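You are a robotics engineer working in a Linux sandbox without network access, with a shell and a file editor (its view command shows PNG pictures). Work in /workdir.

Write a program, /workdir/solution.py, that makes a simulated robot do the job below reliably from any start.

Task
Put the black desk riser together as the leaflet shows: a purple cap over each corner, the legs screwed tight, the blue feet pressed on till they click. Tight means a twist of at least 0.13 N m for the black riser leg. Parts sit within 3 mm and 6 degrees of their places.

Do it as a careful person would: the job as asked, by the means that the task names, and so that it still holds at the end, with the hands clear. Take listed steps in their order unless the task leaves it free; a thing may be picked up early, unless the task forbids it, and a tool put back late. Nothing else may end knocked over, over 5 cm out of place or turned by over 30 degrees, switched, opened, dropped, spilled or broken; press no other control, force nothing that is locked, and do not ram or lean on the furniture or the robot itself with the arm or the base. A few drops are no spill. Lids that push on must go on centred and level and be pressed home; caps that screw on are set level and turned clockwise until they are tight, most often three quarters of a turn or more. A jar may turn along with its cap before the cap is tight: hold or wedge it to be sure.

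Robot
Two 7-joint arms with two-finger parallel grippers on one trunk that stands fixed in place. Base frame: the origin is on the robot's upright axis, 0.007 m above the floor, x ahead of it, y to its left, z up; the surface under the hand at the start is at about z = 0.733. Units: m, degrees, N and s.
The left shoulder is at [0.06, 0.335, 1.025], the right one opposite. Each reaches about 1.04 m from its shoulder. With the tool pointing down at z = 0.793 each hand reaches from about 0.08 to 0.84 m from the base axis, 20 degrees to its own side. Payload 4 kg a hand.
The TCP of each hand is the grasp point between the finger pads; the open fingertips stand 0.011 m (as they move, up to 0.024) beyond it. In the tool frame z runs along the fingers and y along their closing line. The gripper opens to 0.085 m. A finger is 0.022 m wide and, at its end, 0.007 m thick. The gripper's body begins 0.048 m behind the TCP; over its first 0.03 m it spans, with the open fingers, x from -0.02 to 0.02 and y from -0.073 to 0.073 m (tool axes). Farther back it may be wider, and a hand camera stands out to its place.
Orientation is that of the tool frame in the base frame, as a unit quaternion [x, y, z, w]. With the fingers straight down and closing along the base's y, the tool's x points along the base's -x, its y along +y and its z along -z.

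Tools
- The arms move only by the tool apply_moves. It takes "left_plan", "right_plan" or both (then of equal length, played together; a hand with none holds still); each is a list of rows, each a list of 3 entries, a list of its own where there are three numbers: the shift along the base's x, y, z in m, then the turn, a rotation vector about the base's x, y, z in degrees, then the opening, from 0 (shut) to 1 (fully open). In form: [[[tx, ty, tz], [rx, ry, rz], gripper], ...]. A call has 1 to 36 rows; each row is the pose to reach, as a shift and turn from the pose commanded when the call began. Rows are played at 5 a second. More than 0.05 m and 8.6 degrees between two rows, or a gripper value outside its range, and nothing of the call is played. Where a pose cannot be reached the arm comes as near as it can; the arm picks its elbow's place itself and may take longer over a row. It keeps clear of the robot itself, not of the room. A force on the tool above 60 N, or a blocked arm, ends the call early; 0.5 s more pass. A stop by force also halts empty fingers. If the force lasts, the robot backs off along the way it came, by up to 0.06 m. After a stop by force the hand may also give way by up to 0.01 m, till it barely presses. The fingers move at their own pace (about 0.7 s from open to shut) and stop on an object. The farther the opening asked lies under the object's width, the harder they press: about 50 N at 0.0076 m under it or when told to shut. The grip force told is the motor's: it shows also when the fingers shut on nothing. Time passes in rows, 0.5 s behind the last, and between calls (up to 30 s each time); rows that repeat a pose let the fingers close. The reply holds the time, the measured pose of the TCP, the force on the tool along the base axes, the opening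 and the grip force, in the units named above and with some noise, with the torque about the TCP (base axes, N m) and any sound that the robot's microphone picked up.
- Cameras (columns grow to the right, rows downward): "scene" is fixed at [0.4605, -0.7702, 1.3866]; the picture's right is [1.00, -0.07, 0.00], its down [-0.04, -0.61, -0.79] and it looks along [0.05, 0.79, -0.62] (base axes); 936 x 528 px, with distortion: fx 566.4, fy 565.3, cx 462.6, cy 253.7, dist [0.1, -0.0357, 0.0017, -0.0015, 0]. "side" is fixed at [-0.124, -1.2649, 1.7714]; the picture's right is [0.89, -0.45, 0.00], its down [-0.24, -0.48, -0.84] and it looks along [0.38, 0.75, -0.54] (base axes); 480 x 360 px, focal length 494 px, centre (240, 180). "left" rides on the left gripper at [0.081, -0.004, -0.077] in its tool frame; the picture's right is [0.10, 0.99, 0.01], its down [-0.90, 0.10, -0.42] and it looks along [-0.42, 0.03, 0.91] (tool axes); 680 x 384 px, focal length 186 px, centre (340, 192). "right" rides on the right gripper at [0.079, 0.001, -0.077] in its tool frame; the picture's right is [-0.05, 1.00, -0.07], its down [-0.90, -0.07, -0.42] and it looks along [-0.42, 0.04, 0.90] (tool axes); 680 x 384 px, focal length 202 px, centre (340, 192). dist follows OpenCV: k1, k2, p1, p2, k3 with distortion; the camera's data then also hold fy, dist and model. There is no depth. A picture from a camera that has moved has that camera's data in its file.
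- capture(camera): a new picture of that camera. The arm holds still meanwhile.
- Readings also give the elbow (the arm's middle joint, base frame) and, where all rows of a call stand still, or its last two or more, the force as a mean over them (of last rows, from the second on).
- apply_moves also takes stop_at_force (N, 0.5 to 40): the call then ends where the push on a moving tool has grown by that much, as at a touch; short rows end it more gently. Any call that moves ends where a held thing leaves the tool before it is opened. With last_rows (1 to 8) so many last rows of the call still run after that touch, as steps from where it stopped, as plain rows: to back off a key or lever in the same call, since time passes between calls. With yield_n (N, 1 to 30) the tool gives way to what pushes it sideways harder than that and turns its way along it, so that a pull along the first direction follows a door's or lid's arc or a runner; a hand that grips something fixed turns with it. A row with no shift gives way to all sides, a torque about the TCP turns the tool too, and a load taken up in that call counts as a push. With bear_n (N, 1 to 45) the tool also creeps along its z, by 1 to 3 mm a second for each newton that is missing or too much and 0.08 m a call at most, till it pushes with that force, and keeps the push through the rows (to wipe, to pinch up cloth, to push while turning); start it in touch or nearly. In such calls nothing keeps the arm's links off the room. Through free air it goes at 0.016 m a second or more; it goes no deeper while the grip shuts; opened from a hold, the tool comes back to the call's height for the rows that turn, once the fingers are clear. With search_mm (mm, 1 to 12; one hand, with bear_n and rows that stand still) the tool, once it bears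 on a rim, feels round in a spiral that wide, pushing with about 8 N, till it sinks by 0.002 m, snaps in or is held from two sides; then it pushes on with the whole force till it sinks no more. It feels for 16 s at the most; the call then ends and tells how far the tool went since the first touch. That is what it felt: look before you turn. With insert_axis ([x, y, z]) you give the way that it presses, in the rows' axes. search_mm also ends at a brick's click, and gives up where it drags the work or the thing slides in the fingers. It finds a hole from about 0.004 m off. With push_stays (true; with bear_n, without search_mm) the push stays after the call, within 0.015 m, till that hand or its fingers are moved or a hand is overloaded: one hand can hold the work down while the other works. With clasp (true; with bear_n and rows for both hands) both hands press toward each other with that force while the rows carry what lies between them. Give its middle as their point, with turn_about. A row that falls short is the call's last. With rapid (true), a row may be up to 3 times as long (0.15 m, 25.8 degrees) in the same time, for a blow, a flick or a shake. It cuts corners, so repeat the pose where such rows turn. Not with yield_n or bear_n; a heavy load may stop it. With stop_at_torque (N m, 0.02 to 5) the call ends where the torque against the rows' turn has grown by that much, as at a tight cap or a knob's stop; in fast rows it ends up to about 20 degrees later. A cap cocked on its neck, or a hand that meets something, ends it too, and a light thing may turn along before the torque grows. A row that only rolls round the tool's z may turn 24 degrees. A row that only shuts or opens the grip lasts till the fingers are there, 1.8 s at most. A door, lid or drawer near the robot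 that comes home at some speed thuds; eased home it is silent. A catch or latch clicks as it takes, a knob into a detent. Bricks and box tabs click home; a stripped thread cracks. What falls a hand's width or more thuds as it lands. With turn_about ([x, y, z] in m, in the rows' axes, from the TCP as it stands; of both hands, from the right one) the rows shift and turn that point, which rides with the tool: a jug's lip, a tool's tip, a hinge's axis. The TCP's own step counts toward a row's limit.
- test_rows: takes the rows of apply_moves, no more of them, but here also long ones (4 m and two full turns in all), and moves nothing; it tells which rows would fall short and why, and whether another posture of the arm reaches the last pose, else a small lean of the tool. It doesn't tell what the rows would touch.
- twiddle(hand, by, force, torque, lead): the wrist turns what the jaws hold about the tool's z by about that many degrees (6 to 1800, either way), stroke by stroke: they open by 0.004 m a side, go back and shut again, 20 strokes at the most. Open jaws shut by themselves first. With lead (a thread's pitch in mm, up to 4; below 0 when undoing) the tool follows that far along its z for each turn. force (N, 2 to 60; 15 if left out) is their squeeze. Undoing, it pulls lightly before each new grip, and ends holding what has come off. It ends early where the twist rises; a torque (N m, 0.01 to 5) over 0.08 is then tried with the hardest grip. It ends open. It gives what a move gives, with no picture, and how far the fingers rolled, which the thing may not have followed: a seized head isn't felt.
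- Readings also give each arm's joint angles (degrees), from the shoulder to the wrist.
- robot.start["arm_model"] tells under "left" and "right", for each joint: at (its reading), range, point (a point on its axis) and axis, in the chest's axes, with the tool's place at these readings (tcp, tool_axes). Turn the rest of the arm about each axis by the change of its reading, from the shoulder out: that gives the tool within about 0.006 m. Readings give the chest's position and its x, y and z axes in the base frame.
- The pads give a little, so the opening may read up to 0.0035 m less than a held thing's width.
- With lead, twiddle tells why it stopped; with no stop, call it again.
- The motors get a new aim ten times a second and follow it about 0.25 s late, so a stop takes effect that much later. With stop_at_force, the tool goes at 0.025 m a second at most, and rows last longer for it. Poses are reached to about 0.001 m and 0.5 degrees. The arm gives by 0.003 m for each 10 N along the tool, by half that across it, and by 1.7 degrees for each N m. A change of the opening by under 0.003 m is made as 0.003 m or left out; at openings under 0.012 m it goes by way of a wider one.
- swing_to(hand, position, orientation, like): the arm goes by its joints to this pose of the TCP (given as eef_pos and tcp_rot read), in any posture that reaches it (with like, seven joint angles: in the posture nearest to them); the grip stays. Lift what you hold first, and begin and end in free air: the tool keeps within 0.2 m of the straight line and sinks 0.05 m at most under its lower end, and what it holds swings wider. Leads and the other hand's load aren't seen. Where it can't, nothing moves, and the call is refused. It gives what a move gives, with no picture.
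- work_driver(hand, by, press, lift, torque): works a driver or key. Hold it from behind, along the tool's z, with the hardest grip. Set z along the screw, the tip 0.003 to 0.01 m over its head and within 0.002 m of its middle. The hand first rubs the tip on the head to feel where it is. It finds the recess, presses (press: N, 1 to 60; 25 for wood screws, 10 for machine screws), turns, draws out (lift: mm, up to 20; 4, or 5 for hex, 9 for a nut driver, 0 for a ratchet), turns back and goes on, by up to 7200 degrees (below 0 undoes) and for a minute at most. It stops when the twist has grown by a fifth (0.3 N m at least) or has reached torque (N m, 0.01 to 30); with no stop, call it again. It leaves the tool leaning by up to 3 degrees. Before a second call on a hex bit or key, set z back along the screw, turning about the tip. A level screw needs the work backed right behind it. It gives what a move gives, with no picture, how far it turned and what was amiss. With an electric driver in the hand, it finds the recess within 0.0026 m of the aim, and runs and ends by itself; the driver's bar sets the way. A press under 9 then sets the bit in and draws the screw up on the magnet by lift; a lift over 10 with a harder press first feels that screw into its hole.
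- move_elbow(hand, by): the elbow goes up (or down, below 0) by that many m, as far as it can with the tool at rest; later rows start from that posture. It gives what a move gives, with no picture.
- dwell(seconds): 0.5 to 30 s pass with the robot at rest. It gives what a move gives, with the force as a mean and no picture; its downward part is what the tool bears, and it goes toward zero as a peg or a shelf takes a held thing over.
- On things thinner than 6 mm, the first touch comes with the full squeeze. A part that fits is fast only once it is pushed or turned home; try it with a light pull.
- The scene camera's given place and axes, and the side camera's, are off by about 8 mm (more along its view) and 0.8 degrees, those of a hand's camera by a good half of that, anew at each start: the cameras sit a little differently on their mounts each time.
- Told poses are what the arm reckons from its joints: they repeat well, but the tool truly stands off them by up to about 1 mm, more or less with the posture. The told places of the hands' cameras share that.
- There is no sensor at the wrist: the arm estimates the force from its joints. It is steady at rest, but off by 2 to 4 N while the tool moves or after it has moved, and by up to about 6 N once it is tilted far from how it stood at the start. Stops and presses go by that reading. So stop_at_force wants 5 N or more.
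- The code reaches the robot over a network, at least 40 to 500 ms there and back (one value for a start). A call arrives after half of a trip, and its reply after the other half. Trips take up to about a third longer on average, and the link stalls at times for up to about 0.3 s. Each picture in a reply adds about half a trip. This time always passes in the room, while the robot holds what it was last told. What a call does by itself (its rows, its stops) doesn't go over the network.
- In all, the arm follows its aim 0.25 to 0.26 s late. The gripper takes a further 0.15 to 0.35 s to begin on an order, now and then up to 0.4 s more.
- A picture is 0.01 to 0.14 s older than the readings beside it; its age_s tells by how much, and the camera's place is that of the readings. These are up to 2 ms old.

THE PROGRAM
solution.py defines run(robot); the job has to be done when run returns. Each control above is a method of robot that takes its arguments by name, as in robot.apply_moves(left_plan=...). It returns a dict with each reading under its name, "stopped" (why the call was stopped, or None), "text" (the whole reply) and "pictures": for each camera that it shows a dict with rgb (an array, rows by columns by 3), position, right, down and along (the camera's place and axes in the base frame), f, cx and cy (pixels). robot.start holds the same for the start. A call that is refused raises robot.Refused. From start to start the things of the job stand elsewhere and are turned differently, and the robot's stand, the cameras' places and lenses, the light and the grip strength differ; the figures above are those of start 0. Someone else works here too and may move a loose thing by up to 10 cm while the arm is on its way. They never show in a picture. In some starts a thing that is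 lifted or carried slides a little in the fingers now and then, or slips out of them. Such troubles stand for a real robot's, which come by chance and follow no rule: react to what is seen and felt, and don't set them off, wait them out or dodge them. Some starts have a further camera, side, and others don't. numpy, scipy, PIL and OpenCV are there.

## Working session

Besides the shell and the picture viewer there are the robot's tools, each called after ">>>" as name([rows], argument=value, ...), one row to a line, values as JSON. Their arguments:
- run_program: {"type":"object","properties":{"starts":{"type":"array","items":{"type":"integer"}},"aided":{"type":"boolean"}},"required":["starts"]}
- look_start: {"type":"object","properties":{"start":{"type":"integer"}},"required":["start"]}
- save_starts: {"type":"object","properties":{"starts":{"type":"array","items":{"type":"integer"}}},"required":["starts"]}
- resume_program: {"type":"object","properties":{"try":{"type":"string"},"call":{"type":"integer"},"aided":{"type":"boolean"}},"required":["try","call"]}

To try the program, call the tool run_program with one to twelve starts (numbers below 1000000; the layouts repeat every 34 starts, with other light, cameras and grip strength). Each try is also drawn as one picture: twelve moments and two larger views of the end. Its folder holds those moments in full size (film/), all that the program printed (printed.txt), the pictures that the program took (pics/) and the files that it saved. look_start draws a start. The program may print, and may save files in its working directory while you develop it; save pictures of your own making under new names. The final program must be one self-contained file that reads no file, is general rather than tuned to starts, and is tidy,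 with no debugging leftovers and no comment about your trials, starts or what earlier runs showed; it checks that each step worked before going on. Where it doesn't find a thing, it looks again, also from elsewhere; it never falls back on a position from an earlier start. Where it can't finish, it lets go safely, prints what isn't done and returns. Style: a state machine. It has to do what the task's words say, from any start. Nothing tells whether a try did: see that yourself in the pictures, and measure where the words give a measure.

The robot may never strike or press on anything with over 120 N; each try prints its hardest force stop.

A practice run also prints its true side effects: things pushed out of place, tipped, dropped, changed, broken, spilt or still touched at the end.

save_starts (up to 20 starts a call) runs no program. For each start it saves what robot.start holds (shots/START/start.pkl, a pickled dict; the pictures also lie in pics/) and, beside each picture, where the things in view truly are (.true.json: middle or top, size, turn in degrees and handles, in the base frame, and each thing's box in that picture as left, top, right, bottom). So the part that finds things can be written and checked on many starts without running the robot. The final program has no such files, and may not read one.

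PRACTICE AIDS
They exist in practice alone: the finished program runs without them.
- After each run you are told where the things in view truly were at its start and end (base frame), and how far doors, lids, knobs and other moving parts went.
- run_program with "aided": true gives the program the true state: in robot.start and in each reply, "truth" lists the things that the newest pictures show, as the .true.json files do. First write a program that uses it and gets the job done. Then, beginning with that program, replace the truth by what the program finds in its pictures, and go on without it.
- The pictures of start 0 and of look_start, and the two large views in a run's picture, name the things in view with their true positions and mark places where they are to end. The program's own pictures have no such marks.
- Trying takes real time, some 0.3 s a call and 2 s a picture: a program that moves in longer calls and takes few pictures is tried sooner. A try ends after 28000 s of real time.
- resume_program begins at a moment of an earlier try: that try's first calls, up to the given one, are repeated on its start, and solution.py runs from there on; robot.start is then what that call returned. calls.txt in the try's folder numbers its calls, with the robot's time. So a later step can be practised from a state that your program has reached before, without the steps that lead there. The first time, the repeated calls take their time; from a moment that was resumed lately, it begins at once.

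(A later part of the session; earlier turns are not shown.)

```bash
cd /workdir && wc -l src/*.py dev/*.py && ls runs | tail -20
```

```text
   92 src/a_geometry.py
   59 src/b_shapes.py
  257 src/c_vision.py
  145 src/d_arm.py
  224 src/e_world.py
  201 src/f_planner.py
  338 src/g_job.py
   58 dev/base.py
   11 dev/cam.py
   18 dev/extra.py
   75 dev/fit0.py
   71 dev/hooks.py
   27 dev/hooks_survey.py
   41 dev/lib.py
   10 dev/truth.py
 1627 total
007_start0
009_start0
010_start0
011_start0
012_start12
012_start16
012_start19
012_start26
012_start27
012_start28
012_start29
012_start3
012_start31
012_start32
012_start5
012_start9
013_start0
013_start12
013_start16
013_start3
```

```bash
cd /workdir && cat src/a_geometry.py src/b_shapes.py src/c_vision.py
```

```text
"""Builds the desk riser upside down: four corner caps, then four legs, then four feet.

The hand cameras find everything by fitting the parts' outlines to their pictures. A planner
chooses the hand and the grasp, and a state machine (class Job) takes each part from where it
lies to its corner and checks every step by sight, touch or sound.
Units are metres, degrees and newtons; a pose is a 4 x 4 matrix in the base frame.
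"""
import itertools
from dataclasses import dataclass, field
from functools import cached_property

import cv2
import numpy as np
from scipy.spatial.transform import Rotation

# ------------------------------------------------------------------------------------ geometry

MM = 0.001
UP = np.array([0.0, 0.0, 1.0])
inv = np.linalg.inv
norm = np.linalg.norm


def pose(place=(0, 0, 0), turn=(0, 0, 0)):
    """The pose at a place, turned by a rotation vector or a rotation matrix."""
    result = np.eye(4)
    result[:3, 3] = place
    if np.ndim(turn) == 1:
        turn = Rotation.from_rotvec(turn, degrees=True).as_matrix()
    result[:3, :3] = turn
    return result


def spin(angle):
    return pose(turn=(0, 0, angle))


def rise(height):
    return pose((0, 0, height))


def carry(frame, points):
    """Points given in a frame (or in each of a stack of frames), in the parent's axes."""
    return points @ np.swapaxes(frame[..., :3, :3], -1, -2) + frame[..., None, :3, 3]


def turn_between(first, second):
    """The rotation vector, in the parent's axes, that leads from one pose to another."""
    return Rotation.from_matrix(second[:3, :3] @ first[:3, :3].T).as_rotvec(degrees=True)


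def swing_between(first, second):
    """The shortest rotation vector that leads from one direction to another."""
    axis = np.cross(first, second)
    return unit(axis) * np.degrees(np.arctan2(norm(axis), np.dot(first, second)))


def unit(vector):
    return vector / (norm(vector, axis=-1, keepdims=True) + 1e-12)


def wrap(angle):
    return (angle + 180) % 360 - 180


def heading(vector):
    return np.degrees(np.arctan2(vector[..., 1], vector[..., 0]))


def tilt(frame):
    """The angle between a frame's z and its parent's."""
    return np.degrees(np.arccos(np.clip(frame[..., 2, 2], -1, 1)))


def apart(first, second):
    return norm(first[:3, 3] - second[:3, 3])


def circle(radius, count=32):
    angles = np.arange(count) * 2 * np.pi / count
    return radius * np.c_[np.cos(angles), np.sin(angles)]


def rectangle(x0, x1, y0, y1):
    return np.array([[x0, y0], [x1, y0], [x1, y1], [x0, y1]], float)


def prism(outline, *levels):
    """The corners of a convex solid: a flat outline repeated at some heights."""
    return np.vstack([np.c_[outline, np.full(len(outline), z)] for z in levels])


# -------------------------------------------------------------------------------------- shapes
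# A shape is a list of layers, each a list of convex solids of one colour; later layers hide
# earlier ones. The kit is drawn here in mm at its nominal size; its true scale is measured.

CAP, LEG, FOOT = "cap", "leg", "foot"
TABLE_GUESS = 0.733
TOP_HALF = (150.0, 100.0)
TOP_THICKNESS = 12.0
STUDS = [(122.4, 72.3), (-122.4, 72.3), (-122.4, -72.3), (122.4, -72.3)]
STUD_HEIGHT = 11.2
PLATE, SKIRT, COLLAR = 3.0, 11.0, 17.0
LEG_LENGTH, FERRULE, FOOT_HEIGHT, FOOT_SOLE = 115.0, 11.0, 24.0, 4.6
RADIUS = {CAP: 13.7, LEG: 9.4, FOOT: 12.6}
HEIGHT = {CAP: COLLAR, LEG: LEG_LENGTH, FOOT: FOOT_HEIGHT}
SEAT = {CAP: 0.0, LEG: PLATE, FOOT: PLATE + LEG_LENGTH + FOOT_SOLE - FOOT_HEIGHT}

TOP_SHAPE = [
    [prism(rectangle(-1, 1, -1, 1) * TOP_HALF, -TOP_THICKNESS, 0)],
    [prism(rectangle(-35.25, 35.25, -17.7, 17.7), 0.2)],
    [solid + (x, y, 0) for x, y in STUDS
     for solid in (prism(circle(8.1), 0, 0.5), prism(circle(2.3, 12), 0, STUD_HEIGHT))],
]

# Each part's z is its axis and points up once the part is mounted. The leg's shape leaves out
# the bright ferrule at its threaded end.
SHAPES = {
    CAP: [[prism([(31.6, 31.6), (-22, 31.6), (-22, -8), (-8, -22), (31.6, -22)], 0, PLATE),
           prism(rectangle(28.9, 31.6, -22, 31.6), -SKIRT, PLATE),
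           prism(rectangle(-22, 31.6, 28.9, 31.6), -SKIRT, PLATE),
           prism(circle(RADIUS[CAP]), PLATE, COLLAR)]],
    LEG: [[prism(circle(RADIUS[LEG]), FERRULE, LEG_LENGTH)]],
    FOOT: [[np.vstack([prism(circle(RADIUS[FOOT]), 0, 22.7), prism(circle(8), FOOT_HEIGHT)])]],
}


def placed(shape, frame):
    return [[carry(frame, solid) for solid in layer] for layer in shape]


def scaled(shape, factor):
    return [[solid * factor for solid in layer] for layer in shape]


def fingertip(width):
    """How far the fingertips stand beyond the TCP at an opening."""
    return np.sqrt(0.05715 ** 2 - (width / 2 - 0.005) ** 2) - 0.0326


def finger_shape(width):
    """Both fingers with their links, in the tool frame."""
    tip, y = fingertip(width), width / 2
    pad = np.vstack([prism(rectangle(-0.011, 0.011, y, y + 0.0075), tip, tip - 0.038),
                     prism(rectangle(-0.008, 0.008, y, y + 0.016), tip - 0.012, tip - 0.038)])
    link = np.vstack([prism(rectangle(-0.014, 0.014, y, y + 0.022), tip - 0.036),
                      prism(rectangle(-0.02, 0.02, y, y + 0.034), tip - 0.044),
                      prism(rectangle(-0.02, 0.02, 0.005, 0.073), -0.075, -0.085)])
    return [[solid * (1, side, 1) for solid in (pad, link) for side in (1, -1)]]


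# -------------------------------------------------------------------------------------- vision

GAMMA = 2.2
EDGE_BIAS = 0.15  # pixels by which a whole outline may look too wide or too narrow


def camera_pose(picture):
    axes = np.array([picture["right"], picture["down"], picture["along"]]).T
    return pose(picture["position"], Rotation.from_matrix(axes).as_matrix())


def sample(image, pixels, method=cv2.INTER_LINEAR):
    """The image's values at a two-dimensional array of pixels."""
    pixels = np.clip(pixels, -5000, 5000).astype(np.float32)
    return cv2.remap(image, pixels[..., 0], pixels[..., 1], method,
                     borderMode=cv2.BORDER_REPLICATE)


@dataclass
class Mount:
    """A hand camera's told pose in the tool frame, and its true pose relative to that."""
    told: np.ndarray
    error: np.ndarray = field(default_factory=pose)


class View:
    """One picture from a hand camera."""

    def __init__(self, picture, mount, width):
        self.rgb = np.asarray(picture["rgb"], np.float32)
        self.focal = picture["f"]
        self.centre = np.array([picture["cx"], picture["cy"]]) - 0.5
        self.told = camera_pose(picture)
        self.tool = self.told @ inv(mount.told)
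        self.mount = mount
        self.width = width

    @property
    def camera(self):
        return self.told @ self.mount.error

    def project(self, points, camera=None):
        local = carry(inv(self.camera if camera is None else camera), points)
        return self.centre + self.focal * local[..., :2] / np.maximum(local[..., 2:], 0.005)

    def paint(self, shape, grow=0):
        """The pixels that a shape in the base frame covers."""
        mask = np.zeros(self.rgb.shape[:2], np.uint8)
        for solid in itertools.chain(*shape):
            corners = np.clip(self.project(solid), -3000, 3000)
            cv2.fillConvexPoly(mask, cv2.convexHull(np.int32(corners * 8)), 1, shift=3)
        return cv2.dilate(mask, np.ones((2 * grow + 1,) * 2, np.uint8)) > 0

    @cached_property
    def blind(self):
        """The pixels that tell nothing of the room: the fingers and the picture's rim."""
        mask = self.paint(placed(finger_shape(self.width), self.tool), grow=3)
        mask[:3] = mask[-3:] = mask[:, :3] = mask[:, -3:] = True
        return mask

    def shows(self, pixels, hidden=None):
        hidden = self.blind if hidden is None else hidden
        index = np.clip(np.rint(pixels), 0, np.array(hidden.shape[::-1]) - 1).astype(int)
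        return ~hidden[index[..., 1], index[..., 0]]

    @cached_property
    def light(self):
        return (self.rgb / 255) ** GAMMA

    @cached_property
    def brightness(self):
        return np.log(cv2.GaussianBlur(self.rgb.mean(2), (0, 0), 0.7) + 6)

    @cached_property
    def chroma(self):
        """Log red and log blue over green, with the colour cast taken out."""
        logs = np.log(cv2.GaussianBlur(self.rgb, (0, 0), 0.9) + 6)
        chroma = logs[..., ::2] - logs[..., 1:2]
        return chroma - np.median(chroma[self.brightness >= np.median(self.brightness)], axis=0)

    @cached_property
    def colour(self):
        """For each kind of part, how well each pixel has its colour, from 0 to 1."""
        red, blue = self.chroma[..., 0], self.chroma[..., 1]
        purple = np.clip(0.5 + (red - 0.06 * blue) / 0.08, 0, 1)
        dark = np.float32(np.percentile(self.brightness, 80)) - self.brightness
        return {CAP: purple * np.clip((blue - 0.18) / 0.2, 0, 1),
                LEG: np.clip((dark - 0.45) / 0.4, 0, 1) * np.clip((0.4 - blue) / 0.2, 0, 1),
                FOOT: (1 - purple) * np.clip((blue - 0.25) / 0.2, 0, 1)}

    def outline(self, shape, frame, camera, hidden):
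        """Points on the visible outlines of a shape (its own axes) and their pixel normals."""
        solids = [(rank, solid) for rank, layer in enumerate(shape) for solid in layer]
        local = inv(frame) @ camera
        hulls = [Hull(solid, self.project(solid, local)) for _, solid in solids]
        found = [hull.walk() for hull in hulls]
        owner = np.concatenate([np.full(len(f[0]), i) for i, f in enumerate(found)])
        points, normals = (np.vstack(column) for column in zip(*found))
        pixels = self.project(points, local)
        ranks = np.array([rank for rank, _ in solids])
        keep = self.shows(pixels, hidden)
        for i, hull in enumerate(hulls):
            tested = keep & (owner != i) & (ranks[owner] <= ranks[i])
            keep[tested] = hull.distance(pixels[tested] + 0.7 * normals[tested]) > 0
        return points[keep], normals[keep]

    def edges(self, pixels, normals, reach, kind=None):
        """How far along each normal the edge lies, and how clear it is, from 0 to 1.

        With a kind it is the edge of that kind's colour, otherwise any edge.
        """
        steps = np.arange(-reach - 1, reach + 1.01, 0.5)
        lines = pixels[:, None] + steps[:, None] * normals[:, None]
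        sideways = (normals[:, ::-1] * (1, -1))[:, None]
        image = self.colour[kind] if kind else self.light
        profile = sum(sample(image, lines + k * sideways, cv2.INTER_CUBIC) for k in (-1, 0, 1)) / 3
        slope = profile[:, :-2] - profile[:, 2:]
        if kind:
            slope = slope / 0.25
        else:
            level = np.maximum(profile.mean((1, 2)), 0.002) ** (1 - 1 / GAMMA)
            slope = norm(slope, axis=2) / (0.06 * GAMMA * level[:, None])
        peak = np.argmax(slope[:, 1:-1] * np.exp(-0.5 * (steps[2:-2] / reach) ** 2), axis=1) + 1
        before, at, after = (slope[np.arange(len(peak)), peak + k] for k in (-1, 0, 1))
        fraction = 0.5 * (before - after) / np.minimum(before - 2 * at + after, -1e-4)
        return steps[peak + 1] + 0.5 * np.clip(fraction, -1, 1), np.clip(at, 0, 1) ** 2


class Hull:
    """The outline of one convex solid in a picture."""

    def __init__(self, solid, pixels):
        order = cv2.convexHull(np.float32(pixels), returnPoints=False).ravel()
        self.corners, self.pixels = solid[order], pixels[order]
        sides = np.roll(self.pixels, -1, 0) - self.pixels
        self.lengths = np.minimum(norm(sides, axis=1), 700) + 1e-9
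        self.normals = unit(sides[:, ::-1] * (1, -1))
        if np.sum((self.pixels - self.pixels.mean(0)) * self.normals) < 0:
            self.normals = -self.normals

    def walk(self):
        ends = np.cumsum(self.lengths)
        stations = np.arange(1.0, ends[-1], max(2.0, ends[-1] / 300))
        side = np.searchsorted(ends, stations)
        left = ((ends[side] - stations) / self.lengths[side])[:, None]
        points = self.corners[side] * left + np.roll(self.corners, -1, 0)[side] * (1 - left)
        return points, self.normals[side]

    def distance(self, pixels):
        """How far some pixels lie outside; negative for those inside."""
        return np.max(pixels @ self.normals.T - np.sum(self.pixels * self.normals, 1), axis=-1)


def adjust(views, shape, model, spread, reaches, kind=None, covers=None):
    """Moves a shape's outlines onto the pictures' edges by robust least squares.

    model(x, view) gives the shape's frame and the camera's pose for the unknowns x, which begin
    at zero and are expected within their spread. covers(view) gives a shape that hides this one.
    Returns x and the share of the visible outline that lies on an edge.
    """
    spread = np.asarray(spread, float)
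    nudges = np.diag(spread)[spread > 0]
    hidden = [view.blind | view.paint(covers(view), 2) if covers else view.blind for view in views]
    free, share = np.zeros(len(nudges)), 0.0
    for reach in reaches:
        x, rows = free @ nudges, []
        for view, mask in zip(views, hidden):
            points, normals = view.outline(shape, *model(x, view), mask)
            if len(points) == 0:
                continue
            pixels, *moved = [view.project(carry(frame, points), camera) for frame, camera in
                              (model(x + 1e-3 * nudge, view) for nudge in [0, *nudges])]
            slopes = [np.sum((other - pixels) * normals, 1) / 1e-3 for other in moved]
            slopes.append(np.full(len(points), 1.0 if kind else EDGE_BIAS))
            rows.append(np.column_stack([*view.edges(pixels, normals, reach, kind), *slopes]))
        if sum(map(len, rows)) < 12:
            return x, 0.0
        rows = np.vstack(rows)
        offsets, clarity, slopes = rows[:, 0], rows[:, 1], rows[:, 2:]
        misses = offsets
        for tolerance in reach * np.array([1, 0.6, 0.4, 0.3, 0.3]):
            weighted = slopes.T * clarity / (1 + (misses / tolerance) ** 2) ** 2
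            step = np.linalg.solve(weighted @ slopes + np.eye(len(free) + 1),
                                   weighted @ offsets - np.r_[free, 0])
            misses = offsets - slopes @ step
        free = free + step[:-1]
        share = np.mean(np.exp(-misses ** 2) * (clarity > 0.05))
    return free @ nudges, share


def nudged(frame, x):
    """A pose shifted by x[:3] and turned about its own origin by x[3:6], in the parent's axes."""
    return pose(frame[:3, 3] + x[:3], pose(turn=x[3:6])[:3, :3] @ frame[:3, :3])


def fit_pose(views, shape, guess, spread, reaches, kind=None, covers=None):
    """The pose near a guess that suits the pictures best, and the share of outline on edges."""
    x, share = adjust(views, shape, lambda x, view: (nudged(guess, x), view.camera),
                      spread, reaches, kind, covers)
    return nudged(guess, x), share


def floor_grid(step, height):
    """A level grid of points over all that the arms can reach."""
    x, y = np.meshgrid(np.arange(0.1, 1.1, step), np.arange(-0.85, 0.85, step), indexing="ij")
    return np.stack([x, y, np.full_like(x, height)], -1)


def spot_top(view):
    """The likeliest pose of the top in one picture: a dark slab with a white label on it."""
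    grid = floor_grid(0.006, TABLE_GUESS + TOP_THICKNESS * MM)
    pixels = view.project(grid)
    seen = np.float32(view.shows(pixels))
    light = sample(view.brightness, pixels)
    x, y = np.meshgrid(*[np.arange(-36, 37) * 6.0] * 2, indexing="ij")

    def mean(image, region):
        kernel = np.float32(region) / region.sum()
        cover = cv2.filter2D(seen, -1, kernel, borderType=cv2.BORDER_CONSTANT)
        total = cv2.filter2D(image * seen, -1, kernel, borderType=cv2.BORDER_CONSTANT)
        return np.where(cover > 0.5, total / np.maximum(cover, 0.5), np.nan)

    options = []
    for angle in range(-180, 0, 6):
        cos, sin = np.cos(np.radians(angle)), np.sin(np.radians(angle))
        along, across = np.abs(x * cos + y * sin), np.abs(y * cos - x * sin)
        out = np.maximum(along - TOP_HALF[0], across - TOP_HALF[1])
        slab = (out < -12) & ((along > 48) | (across > 30))
        dark = mean(light, slab)
        rough = np.sqrt(np.abs(mean(light ** 2, slab) - dark ** 2))
        label = mean(light, (along < 30) & (across < 15)) - dark
        around = mean(light, (out > 12) & (out < 30)) - dark
        score = np.nan_to_num(np.minimum(label, around) + 0.3 * (label + around) - rough, nan=-9)
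        options.append((score.max(), pose(grid.reshape(-1, 3)[score.argmax()], (0, 0, angle))))
    return max(options, key=lambda option: option[0])[1]


def fit_top(views, guess, size, reaches):
    """Fits the top's pose, the kit's size (m per nominal mm) and the cameras' mounts together.

    Returns the pose, the size, each mount with its error and the share of outline on edges.
    """
    mounts = list({id(view.mount): view.mount for view in views}.values())

    def error(x, mount):
        first = 7 + 6 * [other is mount for other in mounts].index(True)
        return mount.error @ pose(x[first:first + 3], x[first + 3:first + 6])

    def model(x, view):
        stretch = np.diag([size * (1 + x[6])] * 3 + [1])
        return nudged(guess, x) @ stretch, view.told @ error(x, view.mount)

    spread = [0.02, 0.02, 0.005, 0, 0, 5, 0.05] + ([0.002] * 3 + [0.2] * 3) * len(mounts)
    x, share = adjust(views, TOP_SHAPE, model, spread, reaches)
    return nudged(guess, x), size * (1 + x[6]), [(m, error(x, m)) for m in mounts], share
```

```bash
cd /workdir && cat src/d_arm.py src/e_world.py
```

```text
# ---------------------------------------------------------------------------------------- arms

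UPPER_ARM, FOREARM, HAND_LENGTH = 0.4207, 0.3144, 0.3095
FULL_OPENING = 0.085
FLIP = pose(turn=(180, 0, 0))


class Trouble(Exception):
    """A step did not go as planned."""


def tool_pose(place, yaw=0.0, lean=0.0):
    """The tool pointing down with its camera toward yaw; with lean, the fingers point there too."""
    return pose(place, (0, 0, yaw)) @ pose(turn=(0, -lean, 0)) @ FLIP


class Arm:
    """One arm with its gripper and camera."""

    def __init__(self, robot, name):
        start = robot.start
        self.robot, self.name, self.reply = robot, name, start
        self.shoulder = (np.array(start["chest position"])
                         + np.array(start["arm_model"][name]["point"][1]) @ start["chest axes"])
        self.side = np.sign(self.shoulder[1])
        self.home = tool_pose((0.24, 0.35 * self.side, 1.1))
        self.aim = self.pose
        self.opening = FULL_OPENING
        self.mount = Mount(inv(self.pose) @ camera_pose(start["pictures"][name]))

    def read(self, what):
        return np.array(self.reply[f"{self.name}_{what}"])

    @property
    def pose(self):
        return pose(self.read("eef_pos"), Rotation.from_quat(self.read("tcp_rot")).as_matrix())

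    def look(self):
        picture = self.robot.capture(camera=self.name)["pictures"][self.name]
        return View(picture, self.mount, self.read("width"))

    def to_wrist(self, tool):
        return tool[..., :3, 3] - HAND_LENGTH * tool[..., :3, 2] - self.shoulder

    def posture(self, tool):
        """With the elbow up: the shoulder-to-wrist span and the wrist's three joint angles."""
        reach, ahead = self.to_wrist(tool), tool[..., :3, 2]
        span = norm(reach, axis=-1)
        length = np.clip(span, 0.15, UPPER_ARM + FOREARM - 0.002)[..., None]
        hinge = unit(np.cross(UP, reach))
        along = (FOREARM ** 2 - UPPER_ARM ** 2 + length ** 2) / (2 * length)
        forearm = unit(along * unit(reach)
                       - np.sqrt(FOREARM ** 2 - along ** 2) * np.cross(unit(reach), hinge))
        bend_axis = unit(np.cross(forearm, ahead))

        def angle(first, second, axis):
            return np.degrees(np.arctan2(np.sum(np.cross(first, second) * axis, -1),
                                         np.sum(first * second, -1)))

        return (span, angle(hinge, bend_axis, forearm), angle(forearm, ahead, bend_axis),
                angle(-tool[..., :3, 1], bend_axis, ahead))

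    def strain(self, tool):
        """A cost that grows toward the arm's limits and is infinite beyond them."""
        span, swivel, bend, roll = self.posture(tool)
        load = np.stack([(span - 0.685) / 0.037, (0.31 - span) / 0.04, (np.abs(swivel) - 60) / 45,
                         (30 - bend) / 16, (bend - 100) / 13, (np.abs(roll) - 80) / 85])
        return np.where(load.max(0) > 1, np.inf, np.sum(np.maximum(load, 0) ** 2, 0))

    def within_reach(self, tool):
        """The pose itself, or the same with the wrist leaning as far in as it must."""
        for _ in range(40):
            reach = self.to_wrist(tool)
            if norm(reach) <= 0.723:
                break
            tool = nudged(tool, np.r_[0, 0, 0, 1.5 * unit(np.cross(tool[:3, 2], reach))])
        return tool

    def winding(self, tool):
        """A pose as place, swing from straight down and yaw, wound as the wrist joint allows."""
        swing = swing_between(-UP, tool[:3, 2])
        yaw = heading((pose(turn=-swing) @ tool)[:3, 0])
        wound = heading(self.to_wrist(tool)) + self.posture(tool)[3]
        return np.r_[tool[:3, 3], swing, wound + wrap(yaw - wound)]

    def route(self, start, goal):
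        """Closely spaced poses from one pose to another."""
        first, last = self.winding(start), self.winding(goal)
        count = int(max(norm((last - first)[:3]) / 0.008, norm((last - first)[3:]) / 2)) + 1
        return [self.within_reach(pose(state[:3], state[3:6]) @ tool_pose((0, 0, 0), state[6]))
                for state in np.linspace(first, last, count + 1)]

    def play(self, path, **options):
        """Plays poses as the rows of one call. Returns whether something stopped it."""
        rows = [[(tool[:3, 3] - self.aim[:3, 3]).tolist(), turn_between(self.aim, tool).tolist(),
                 float(np.clip(self.opening / FULL_OPENING, 0, 1))] for tool in path]
        self.reply = self.robot.apply_moves(**{self.name + "_plan": rows}, **options)
        stopped = bool(self.reply["stopped"])
        self.aim = self.pose if stopped or "out of reach" in self.reply["text"] else path[-1]
        return stopped

    def follow(self, *routes):
        """Goes along some routes through free air, pausing at the end of each."""
        rows = [self.aim]
        for route in routes:
            for tool, after in itertools.pairwise(route):
                if apart(rows[-1], after) > 0.04 or norm(turn_between(rows[-1], after)) > 8.3:
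                    rows.append(tool)
            rows += route[-1:] * (2 if len(route) > 2 else 1)
        for first in range(1, len(rows), 20):
            if self.play(rows[first:first + 20]):
                raise Trouble(f"the {self.name} arm was {self.reply['stopped']}")
        if apart(self.pose, rows[-1]) > 0.015:
            raise Trouble(f"the {self.name} arm did not get where it should")

    def slide(self, goal, step=0.02, rest=0, **options):
        """Goes straight to a pose nearby. Returns whether something stopped it."""
        change = np.r_[goal[:3, 3] - self.aim[:3, 3], turn_between(self.aim, goal)]
        count = min(30, int(max(norm(change[:3]) / step, norm(change[3:]) / 8)) + 1)
        shares = np.minimum(np.arange(1, count + rest + 1) / count, 1)
        return self.play([nudged(self.aim, share * change) for share in shares], **options)

    def shift(self, way, **options):
        return self.slide(pose(way) @ self.aim, **options)

    def settle(self, goal):
        """Brings the measured pose, not just the commanded one, to a goal in free air."""
        for _ in range(3):
            if apart(self.pose, goal) < 0.0003 and norm(turn_between(self.pose, goal)) < 0.25:
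                break
            self.slide(goal @ inv(self.pose) @ self.aim, step=0.01, rest=1)

    def grip(self, opening):
        self.opening = opening
        self.play([self.aim])

    def swing_home(self):
        """Goes home by the joints, which also unwinds the wrist and rights the elbow."""
        self.reply = self.robot.swing_to(
            hand=self.name, position=self.home[:3, 3].tolist(),
            orientation=Rotation.from_matrix(self.home[:3, :3]).as_quat().tolist(),
            like=[0, -20, 0, 110, 0, 90, 0])
        self.aim = self.home


# --------------------------------------------------------------------------------- the workplace

LEAFLET_WIDTH, LEAFLET_HEIGHT, LEAFLET_LEAN = 0.42, 0.305, 30


@dataclass(eq=False)
class Part:
    """A loose part."""
    kind: str
    pose: np.ndarray
    quality: float = 1.0
    failures: int = 0
    blocked: list = field(default_factory=list)


def lies(frame):
    return 45 < tilt(frame) < 135


def peaks(score, grid, least, spacing, count):
    """The places in a grid where a score is highest, some way apart."""
    score, found = score.copy(), []
    while len(found) < count and score.max() > least:
        found.append(grid[np.unravel_index(score.argmax(), score.shape)])
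        score[norm(grid - found[-1], axis=-1) < spacing] = 0
    return found


class World:
    """What is known of the top, the parts and the leaflet."""

    def __init__(self, top, size):
        self.top, self.size = top, size
        self.table = top[2, 3] - TOP_THICKNESS * size
        self.shapes = {kind: scaled(shape, size) for kind, shape in SHAPES.items()}
        self.mounted = [[] for _ in STUDS]
        self.loose = []
        self.leaflet = None

    def seat(self, corner, kind, top=None):
        """The pose of a part that is mounted at a corner."""
        place = np.r_[STUDS[corner], SEAT[kind]] * self.size
        return (self.top if top is None else top) @ pose(place, (0, 0, 90 * corner))

    def riser_shape(self):
        """The top with all that is mounted on it, in its own axes."""
        shape = scaled(TOP_SHAPE, self.size)
        for kind in (CAP, LEG, FOOT):
            for corner, kinds in enumerate(self.mounted):
                if kind in kinds:
                    shape += placed(self.shapes[kind], self.seat(corner, kind, pose()))
        return shape

    def middle(self, kind, frame):
        """The middle of a part's bulk."""
        inside = (4.8, 4.8, 0) if kind == CAP else (0, 0, HEIGHT[kind] / 2)
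        return (frame @ pose(np.array(inside) * self.size))[:3, 3]

    def find_leaflet(self, views):
        """Finds the leaning sheet behind the top as the plane on which the pictures agree."""
        step = 0.006
        x, z = np.meshgrid(np.arange(-0.4, 0.4, step), np.arange(0.03, 0.25, step))
        sheet, options = np.stack([x, 0 * x, z], -1), []
        foot_of_top = self.top @ rise(-TOP_THICKNESS * self.size)
        soft = [cv2.GaussianBlur(view.brightness, (0, 0), 1.5) for view in views]
        for angle, gap in itertools.product(range(-36, 37, 3), np.arange(0.11, 0.31, 0.007)):
            frame = foot_of_top @ spin(angle) @ pose((0, gap, 0), (-LEAFLET_LEAN, 0, 0))
            prints = []
            for view, image in zip(views, soft):
                pixels = view.project(sheet, inv(frame) @ view.camera)
                patch = sample(image, pixels)
                detail = np.clip(patch - cv2.blur(patch, (7, 7)), -0.15, 0.15)
                prints.append(detail * view.shows(pixels))
            accord = (np.sum(prints, 0) ** 2 - np.sum(np.square(prints), 0)).sum(0)
            total = np.convolve(accord, np.hanning(LEAFLET_WIDTH // step) ** 0.2, "same")
            options.append((total.max(), frame @ pose((x[0, total.argmax()], 0, 0))))
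        self.leaflet = max(options, key=lambda option: option[0])[1]

    def leaflet_points(self, step):
        x, z = np.meshgrid(np.linspace(-0.52, 0.52, int(LEAFLET_WIDTH / step) + 2) * LEAFLET_WIDTH,
                           np.linspace(0, LEAFLET_HEIGHT, int(LEAFLET_HEIGHT / step) + 2))
        return carry(self.leaflet, np.c_[x.ravel(), 0 * x.ravel(), z.ravel()])

    def votes(self, views, kind, grid, heights):
        """How well the pictures agree that a kind's colour fills the space over each place."""
        total = count = 0
        for view in views:
            hidden = view.blind
            if kind == LEG:
                hidden = hidden | view.paint(placed(self.riser_shape(), self.top), 1)
            for height in heights:
                pixels = view.project(grid + height * UP)
                seen = view.shows(pixels, hidden)
                total, count = total + sample(view.colour[kind], pixels) * seen, count + seen
        return np.float32(total / np.maximum(count, 2 * len(heights)))

    def find_parts(self, views, kind):
        """All loose parts of a kind that the pictures show, the clearest first."""
        grid = floor_grid(0.004, self.table)
        heights = {CAP: [0.018], FOOT: [0.018], LEG: [0.025, 0.05, 0.075, 0.1]}[kind]
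        score = self.votes(views, kind, grid, heights)
        score = (cv2.GaussianBlur(score, (0, 0), 3 if kind == CAP else 1.5)
                 - cv2.GaussianBlur(score, (0, 0), 15 if kind == CAP else 7))
        for corner, kinds in enumerate(self.mounted):
            if kind in kinds:
                offset = grid - self.middle(kind, self.seat(corner, kind))
                score[norm(offset[..., :2], axis=-1) < (0.04 if kind == CAP else 0.02)] = 0
        places = peaks(score, grid, 0.2, 0.045 if kind == CAP else 0.022, 12)
        found = [self.recognise(views, kind, place + np.mean(heights) * UP) for place in places]
        parts = []
        for part in sorted(found, key=lambda part: -part.quality):
            middle = self.middle(kind, part.pose)
            if all(norm((middle - self.middle(kind, other.pose))[:2]) > 0.016 for other in parts):
                parts.append(part)
        return parts

    def postures(self, kind, middle):
        """The ways in which a part may rest with its middle at a place."""
        turns = [pose()]
        if kind == CAP:
            turns = [spin(yaw) for yaw in range(0, 360, 30)]
        if kind == FOOT:
            turns += [spin(yaw) @ pose(turn=(0, -90, 0)) for yaw in range(0, 180, 30)]
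        return [pose(middle - self.middle(kind, turn)) @ turn for turn in turns]

    def standing_legs(self):
        legs = [part.pose for part in self.loose if part.kind == LEG and not lies(part.pose)]
        return legs + [self.seat(c, LEG) for c, kinds in enumerate(self.mounted) if LEG in kinds]

    def refine(self, views, kind, guess, rough=True):
        """The resting part whose pose near a guess suits the pictures best."""
        shape = self.shapes[kind]
        turn = [8, 8, 8] if kind == CAP else [1, 1, 8] if lies(guess) else [0, 0, 0]

        def covers(view):
            camera = view.camera
            return [layer for leg in self.standing_legs() for layer in placed(self.shapes[LEG], leg)
                    if apart(leg, guess) > 0.018 and apart(leg, camera) < apart(guess, camera)]

        if rough:
            spread = [0.01, 0.01, 0.003, 0, 0, turn[2]]
            guess, _ = fit_pose(views, shape, guess, spread, [10, 8, 5], kind, covers)
            guess, _ = fit_pose(views, shape, guess, [0.004] * 3 + turn, [5, 4, 3], kind, covers)
        found, share = fit_pose(views, shape, guess, [0.003] * 3 + turn, [3, 2, 1.5, 1.5],
                                covers=covers)
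        inside = np.concatenate([
            view.colour[kind][view.paint(placed(shape, found)) & ~view.blind
                              & ~view.paint(covers(view))] for view in views])
        return Part(kind, found, share * min(1, inside.sum() / (0.5 * len(inside) + 1)))

    def recognise(self, views, kind, middle):
        """The part that suits the pictures best among all that may rest at a place."""
        views = [view for view in views if view.shows(view.project(middle[None]))[0]]
        views = sorted(views, key=lambda view: norm((view.camera[:3, 3] - middle) * (2, 2, 1)))[:4]
        if len(views) < 2:
            return Part(kind, pose(middle), 0)
        return max((self.refine(views, kind, guess) for guess in self.postures(kind, middle)),
                   key=lambda part: part.quality)

    def fit_held(self, view, kind, expected):
        """A gripped part's pose in the tool frame, and the share of its outline on edges."""
        shape, pinch = self.shapes[kind], rise(0.015)

        def fit(guess, slide, swivel, reaches, colour=None):
            def moved(x):
                return pinch @ pose(x[:3], x[3:]) @ inv(pinch) @ guess

            spread = [slide, 0.0007, slide, 0.7, swivel, swivel if kind == CAP else 0.5]
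            x, share = adjust([view], shape, lambda x, _: (view.tool @ moved(x), view.camera),
                              spread, reaches, colour)
            return moved(x), share

        steady = fit(expected, 0.0005, 0.7, [3, 2, 1.5, 1.5])
        rough, _ = fit(expected, 0.004, 4, [16, 12, 8, 5], None if kind == LEG else kind)
        slipped = fit(rough, 0.003, 5, [4, 3, 2, 1.5, 1.5])
        return slipped if slipped[1] > steady[1] + 0.08 else steady

    def reversed(self, kind, frame):
        """The pose of a leg or foot that has the same outline with its ends exchanged."""
        length = HEIGHT[kind] + (FERRULE if kind == LEG else -1)
        return frame @ pose((0, 0, length * self.size), (180, 0, 0))

    def hollowness(self, views, frame):
        """How much darker a foot's supposed mouth looks than the foot, or None if it is unseen."""
        mouth = [[carry(frame, prism(circle(9), 0) * self.size)]]
        depths = []
        for view in views:
            disc = view.paint(mouth) & ~view.blind
            if unit(frame[:3, 3] - view.camera[:3, 3]) @ frame[:3, 2] > 0.3 and disc.sum() > 20:
                whole = view.paint(placed(self.shapes[FOOT], frame)) & (view.colour[FOOT] > 0.5)
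                depths.append(np.percentile(view.brightness[whole | disc], 80)
                              - np.percentile(view.brightness[disc], 25))
        return np.mean(depths) if depths else None

    def right_way_round(self, views, part):
        """A foot's pose with its mouth where the pictures show it."""
        if part.kind != FOOT:
            return part.pose
        options = [part.pose, self.reversed(part.kind, part.pose)]
        doubt = 0.8 if lies(part.pose) else 0.3
        evidence = [self.hollowness(views, option) for option in options]
        return options[np.argmax([doubt if e is None else e for e in evidence])]

    def part_points(self, kind):
        """Points all over a part, in its own axes."""
        radius, height = RADIUS[kind], HEIGHT[kind]
        points = prism(circle(radius, 10), *np.linspace(0, height, int(height / 9) + 2))
        if kind == CAP:
            side = np.linspace(-22, 31.6, 7)
            points = np.vstack([points, prism(list(itertools.product(side, side)), PLATE, -SKIRT)])
        return points * self.size

    def obstacles(self, ignored=None):
        """Points on all that the hand must keep off, but for the part at an ignored pose."""
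        face = list(itertools.product(np.linspace(-1, 1, 25), np.linspace(-1, 1, 17)))
        top = np.vstack([prism(np.array(face) * TOP_HALF, 0), prism(STUDS, STUD_HEIGHT)])
        things = [(part.kind, part.pose) for part in self.loose]
        things += [(kind, self.seat(c, kind)) for c, kinds in enumerate(self.mounted)
                   for kind in kinds]
        return np.vstack([carry(self.top, top * self.size), self.leaflet_points(0.02)]
                         + [carry(frame, self.part_points(kind)) for kind, frame in things
                            if frame is not ignored])
```

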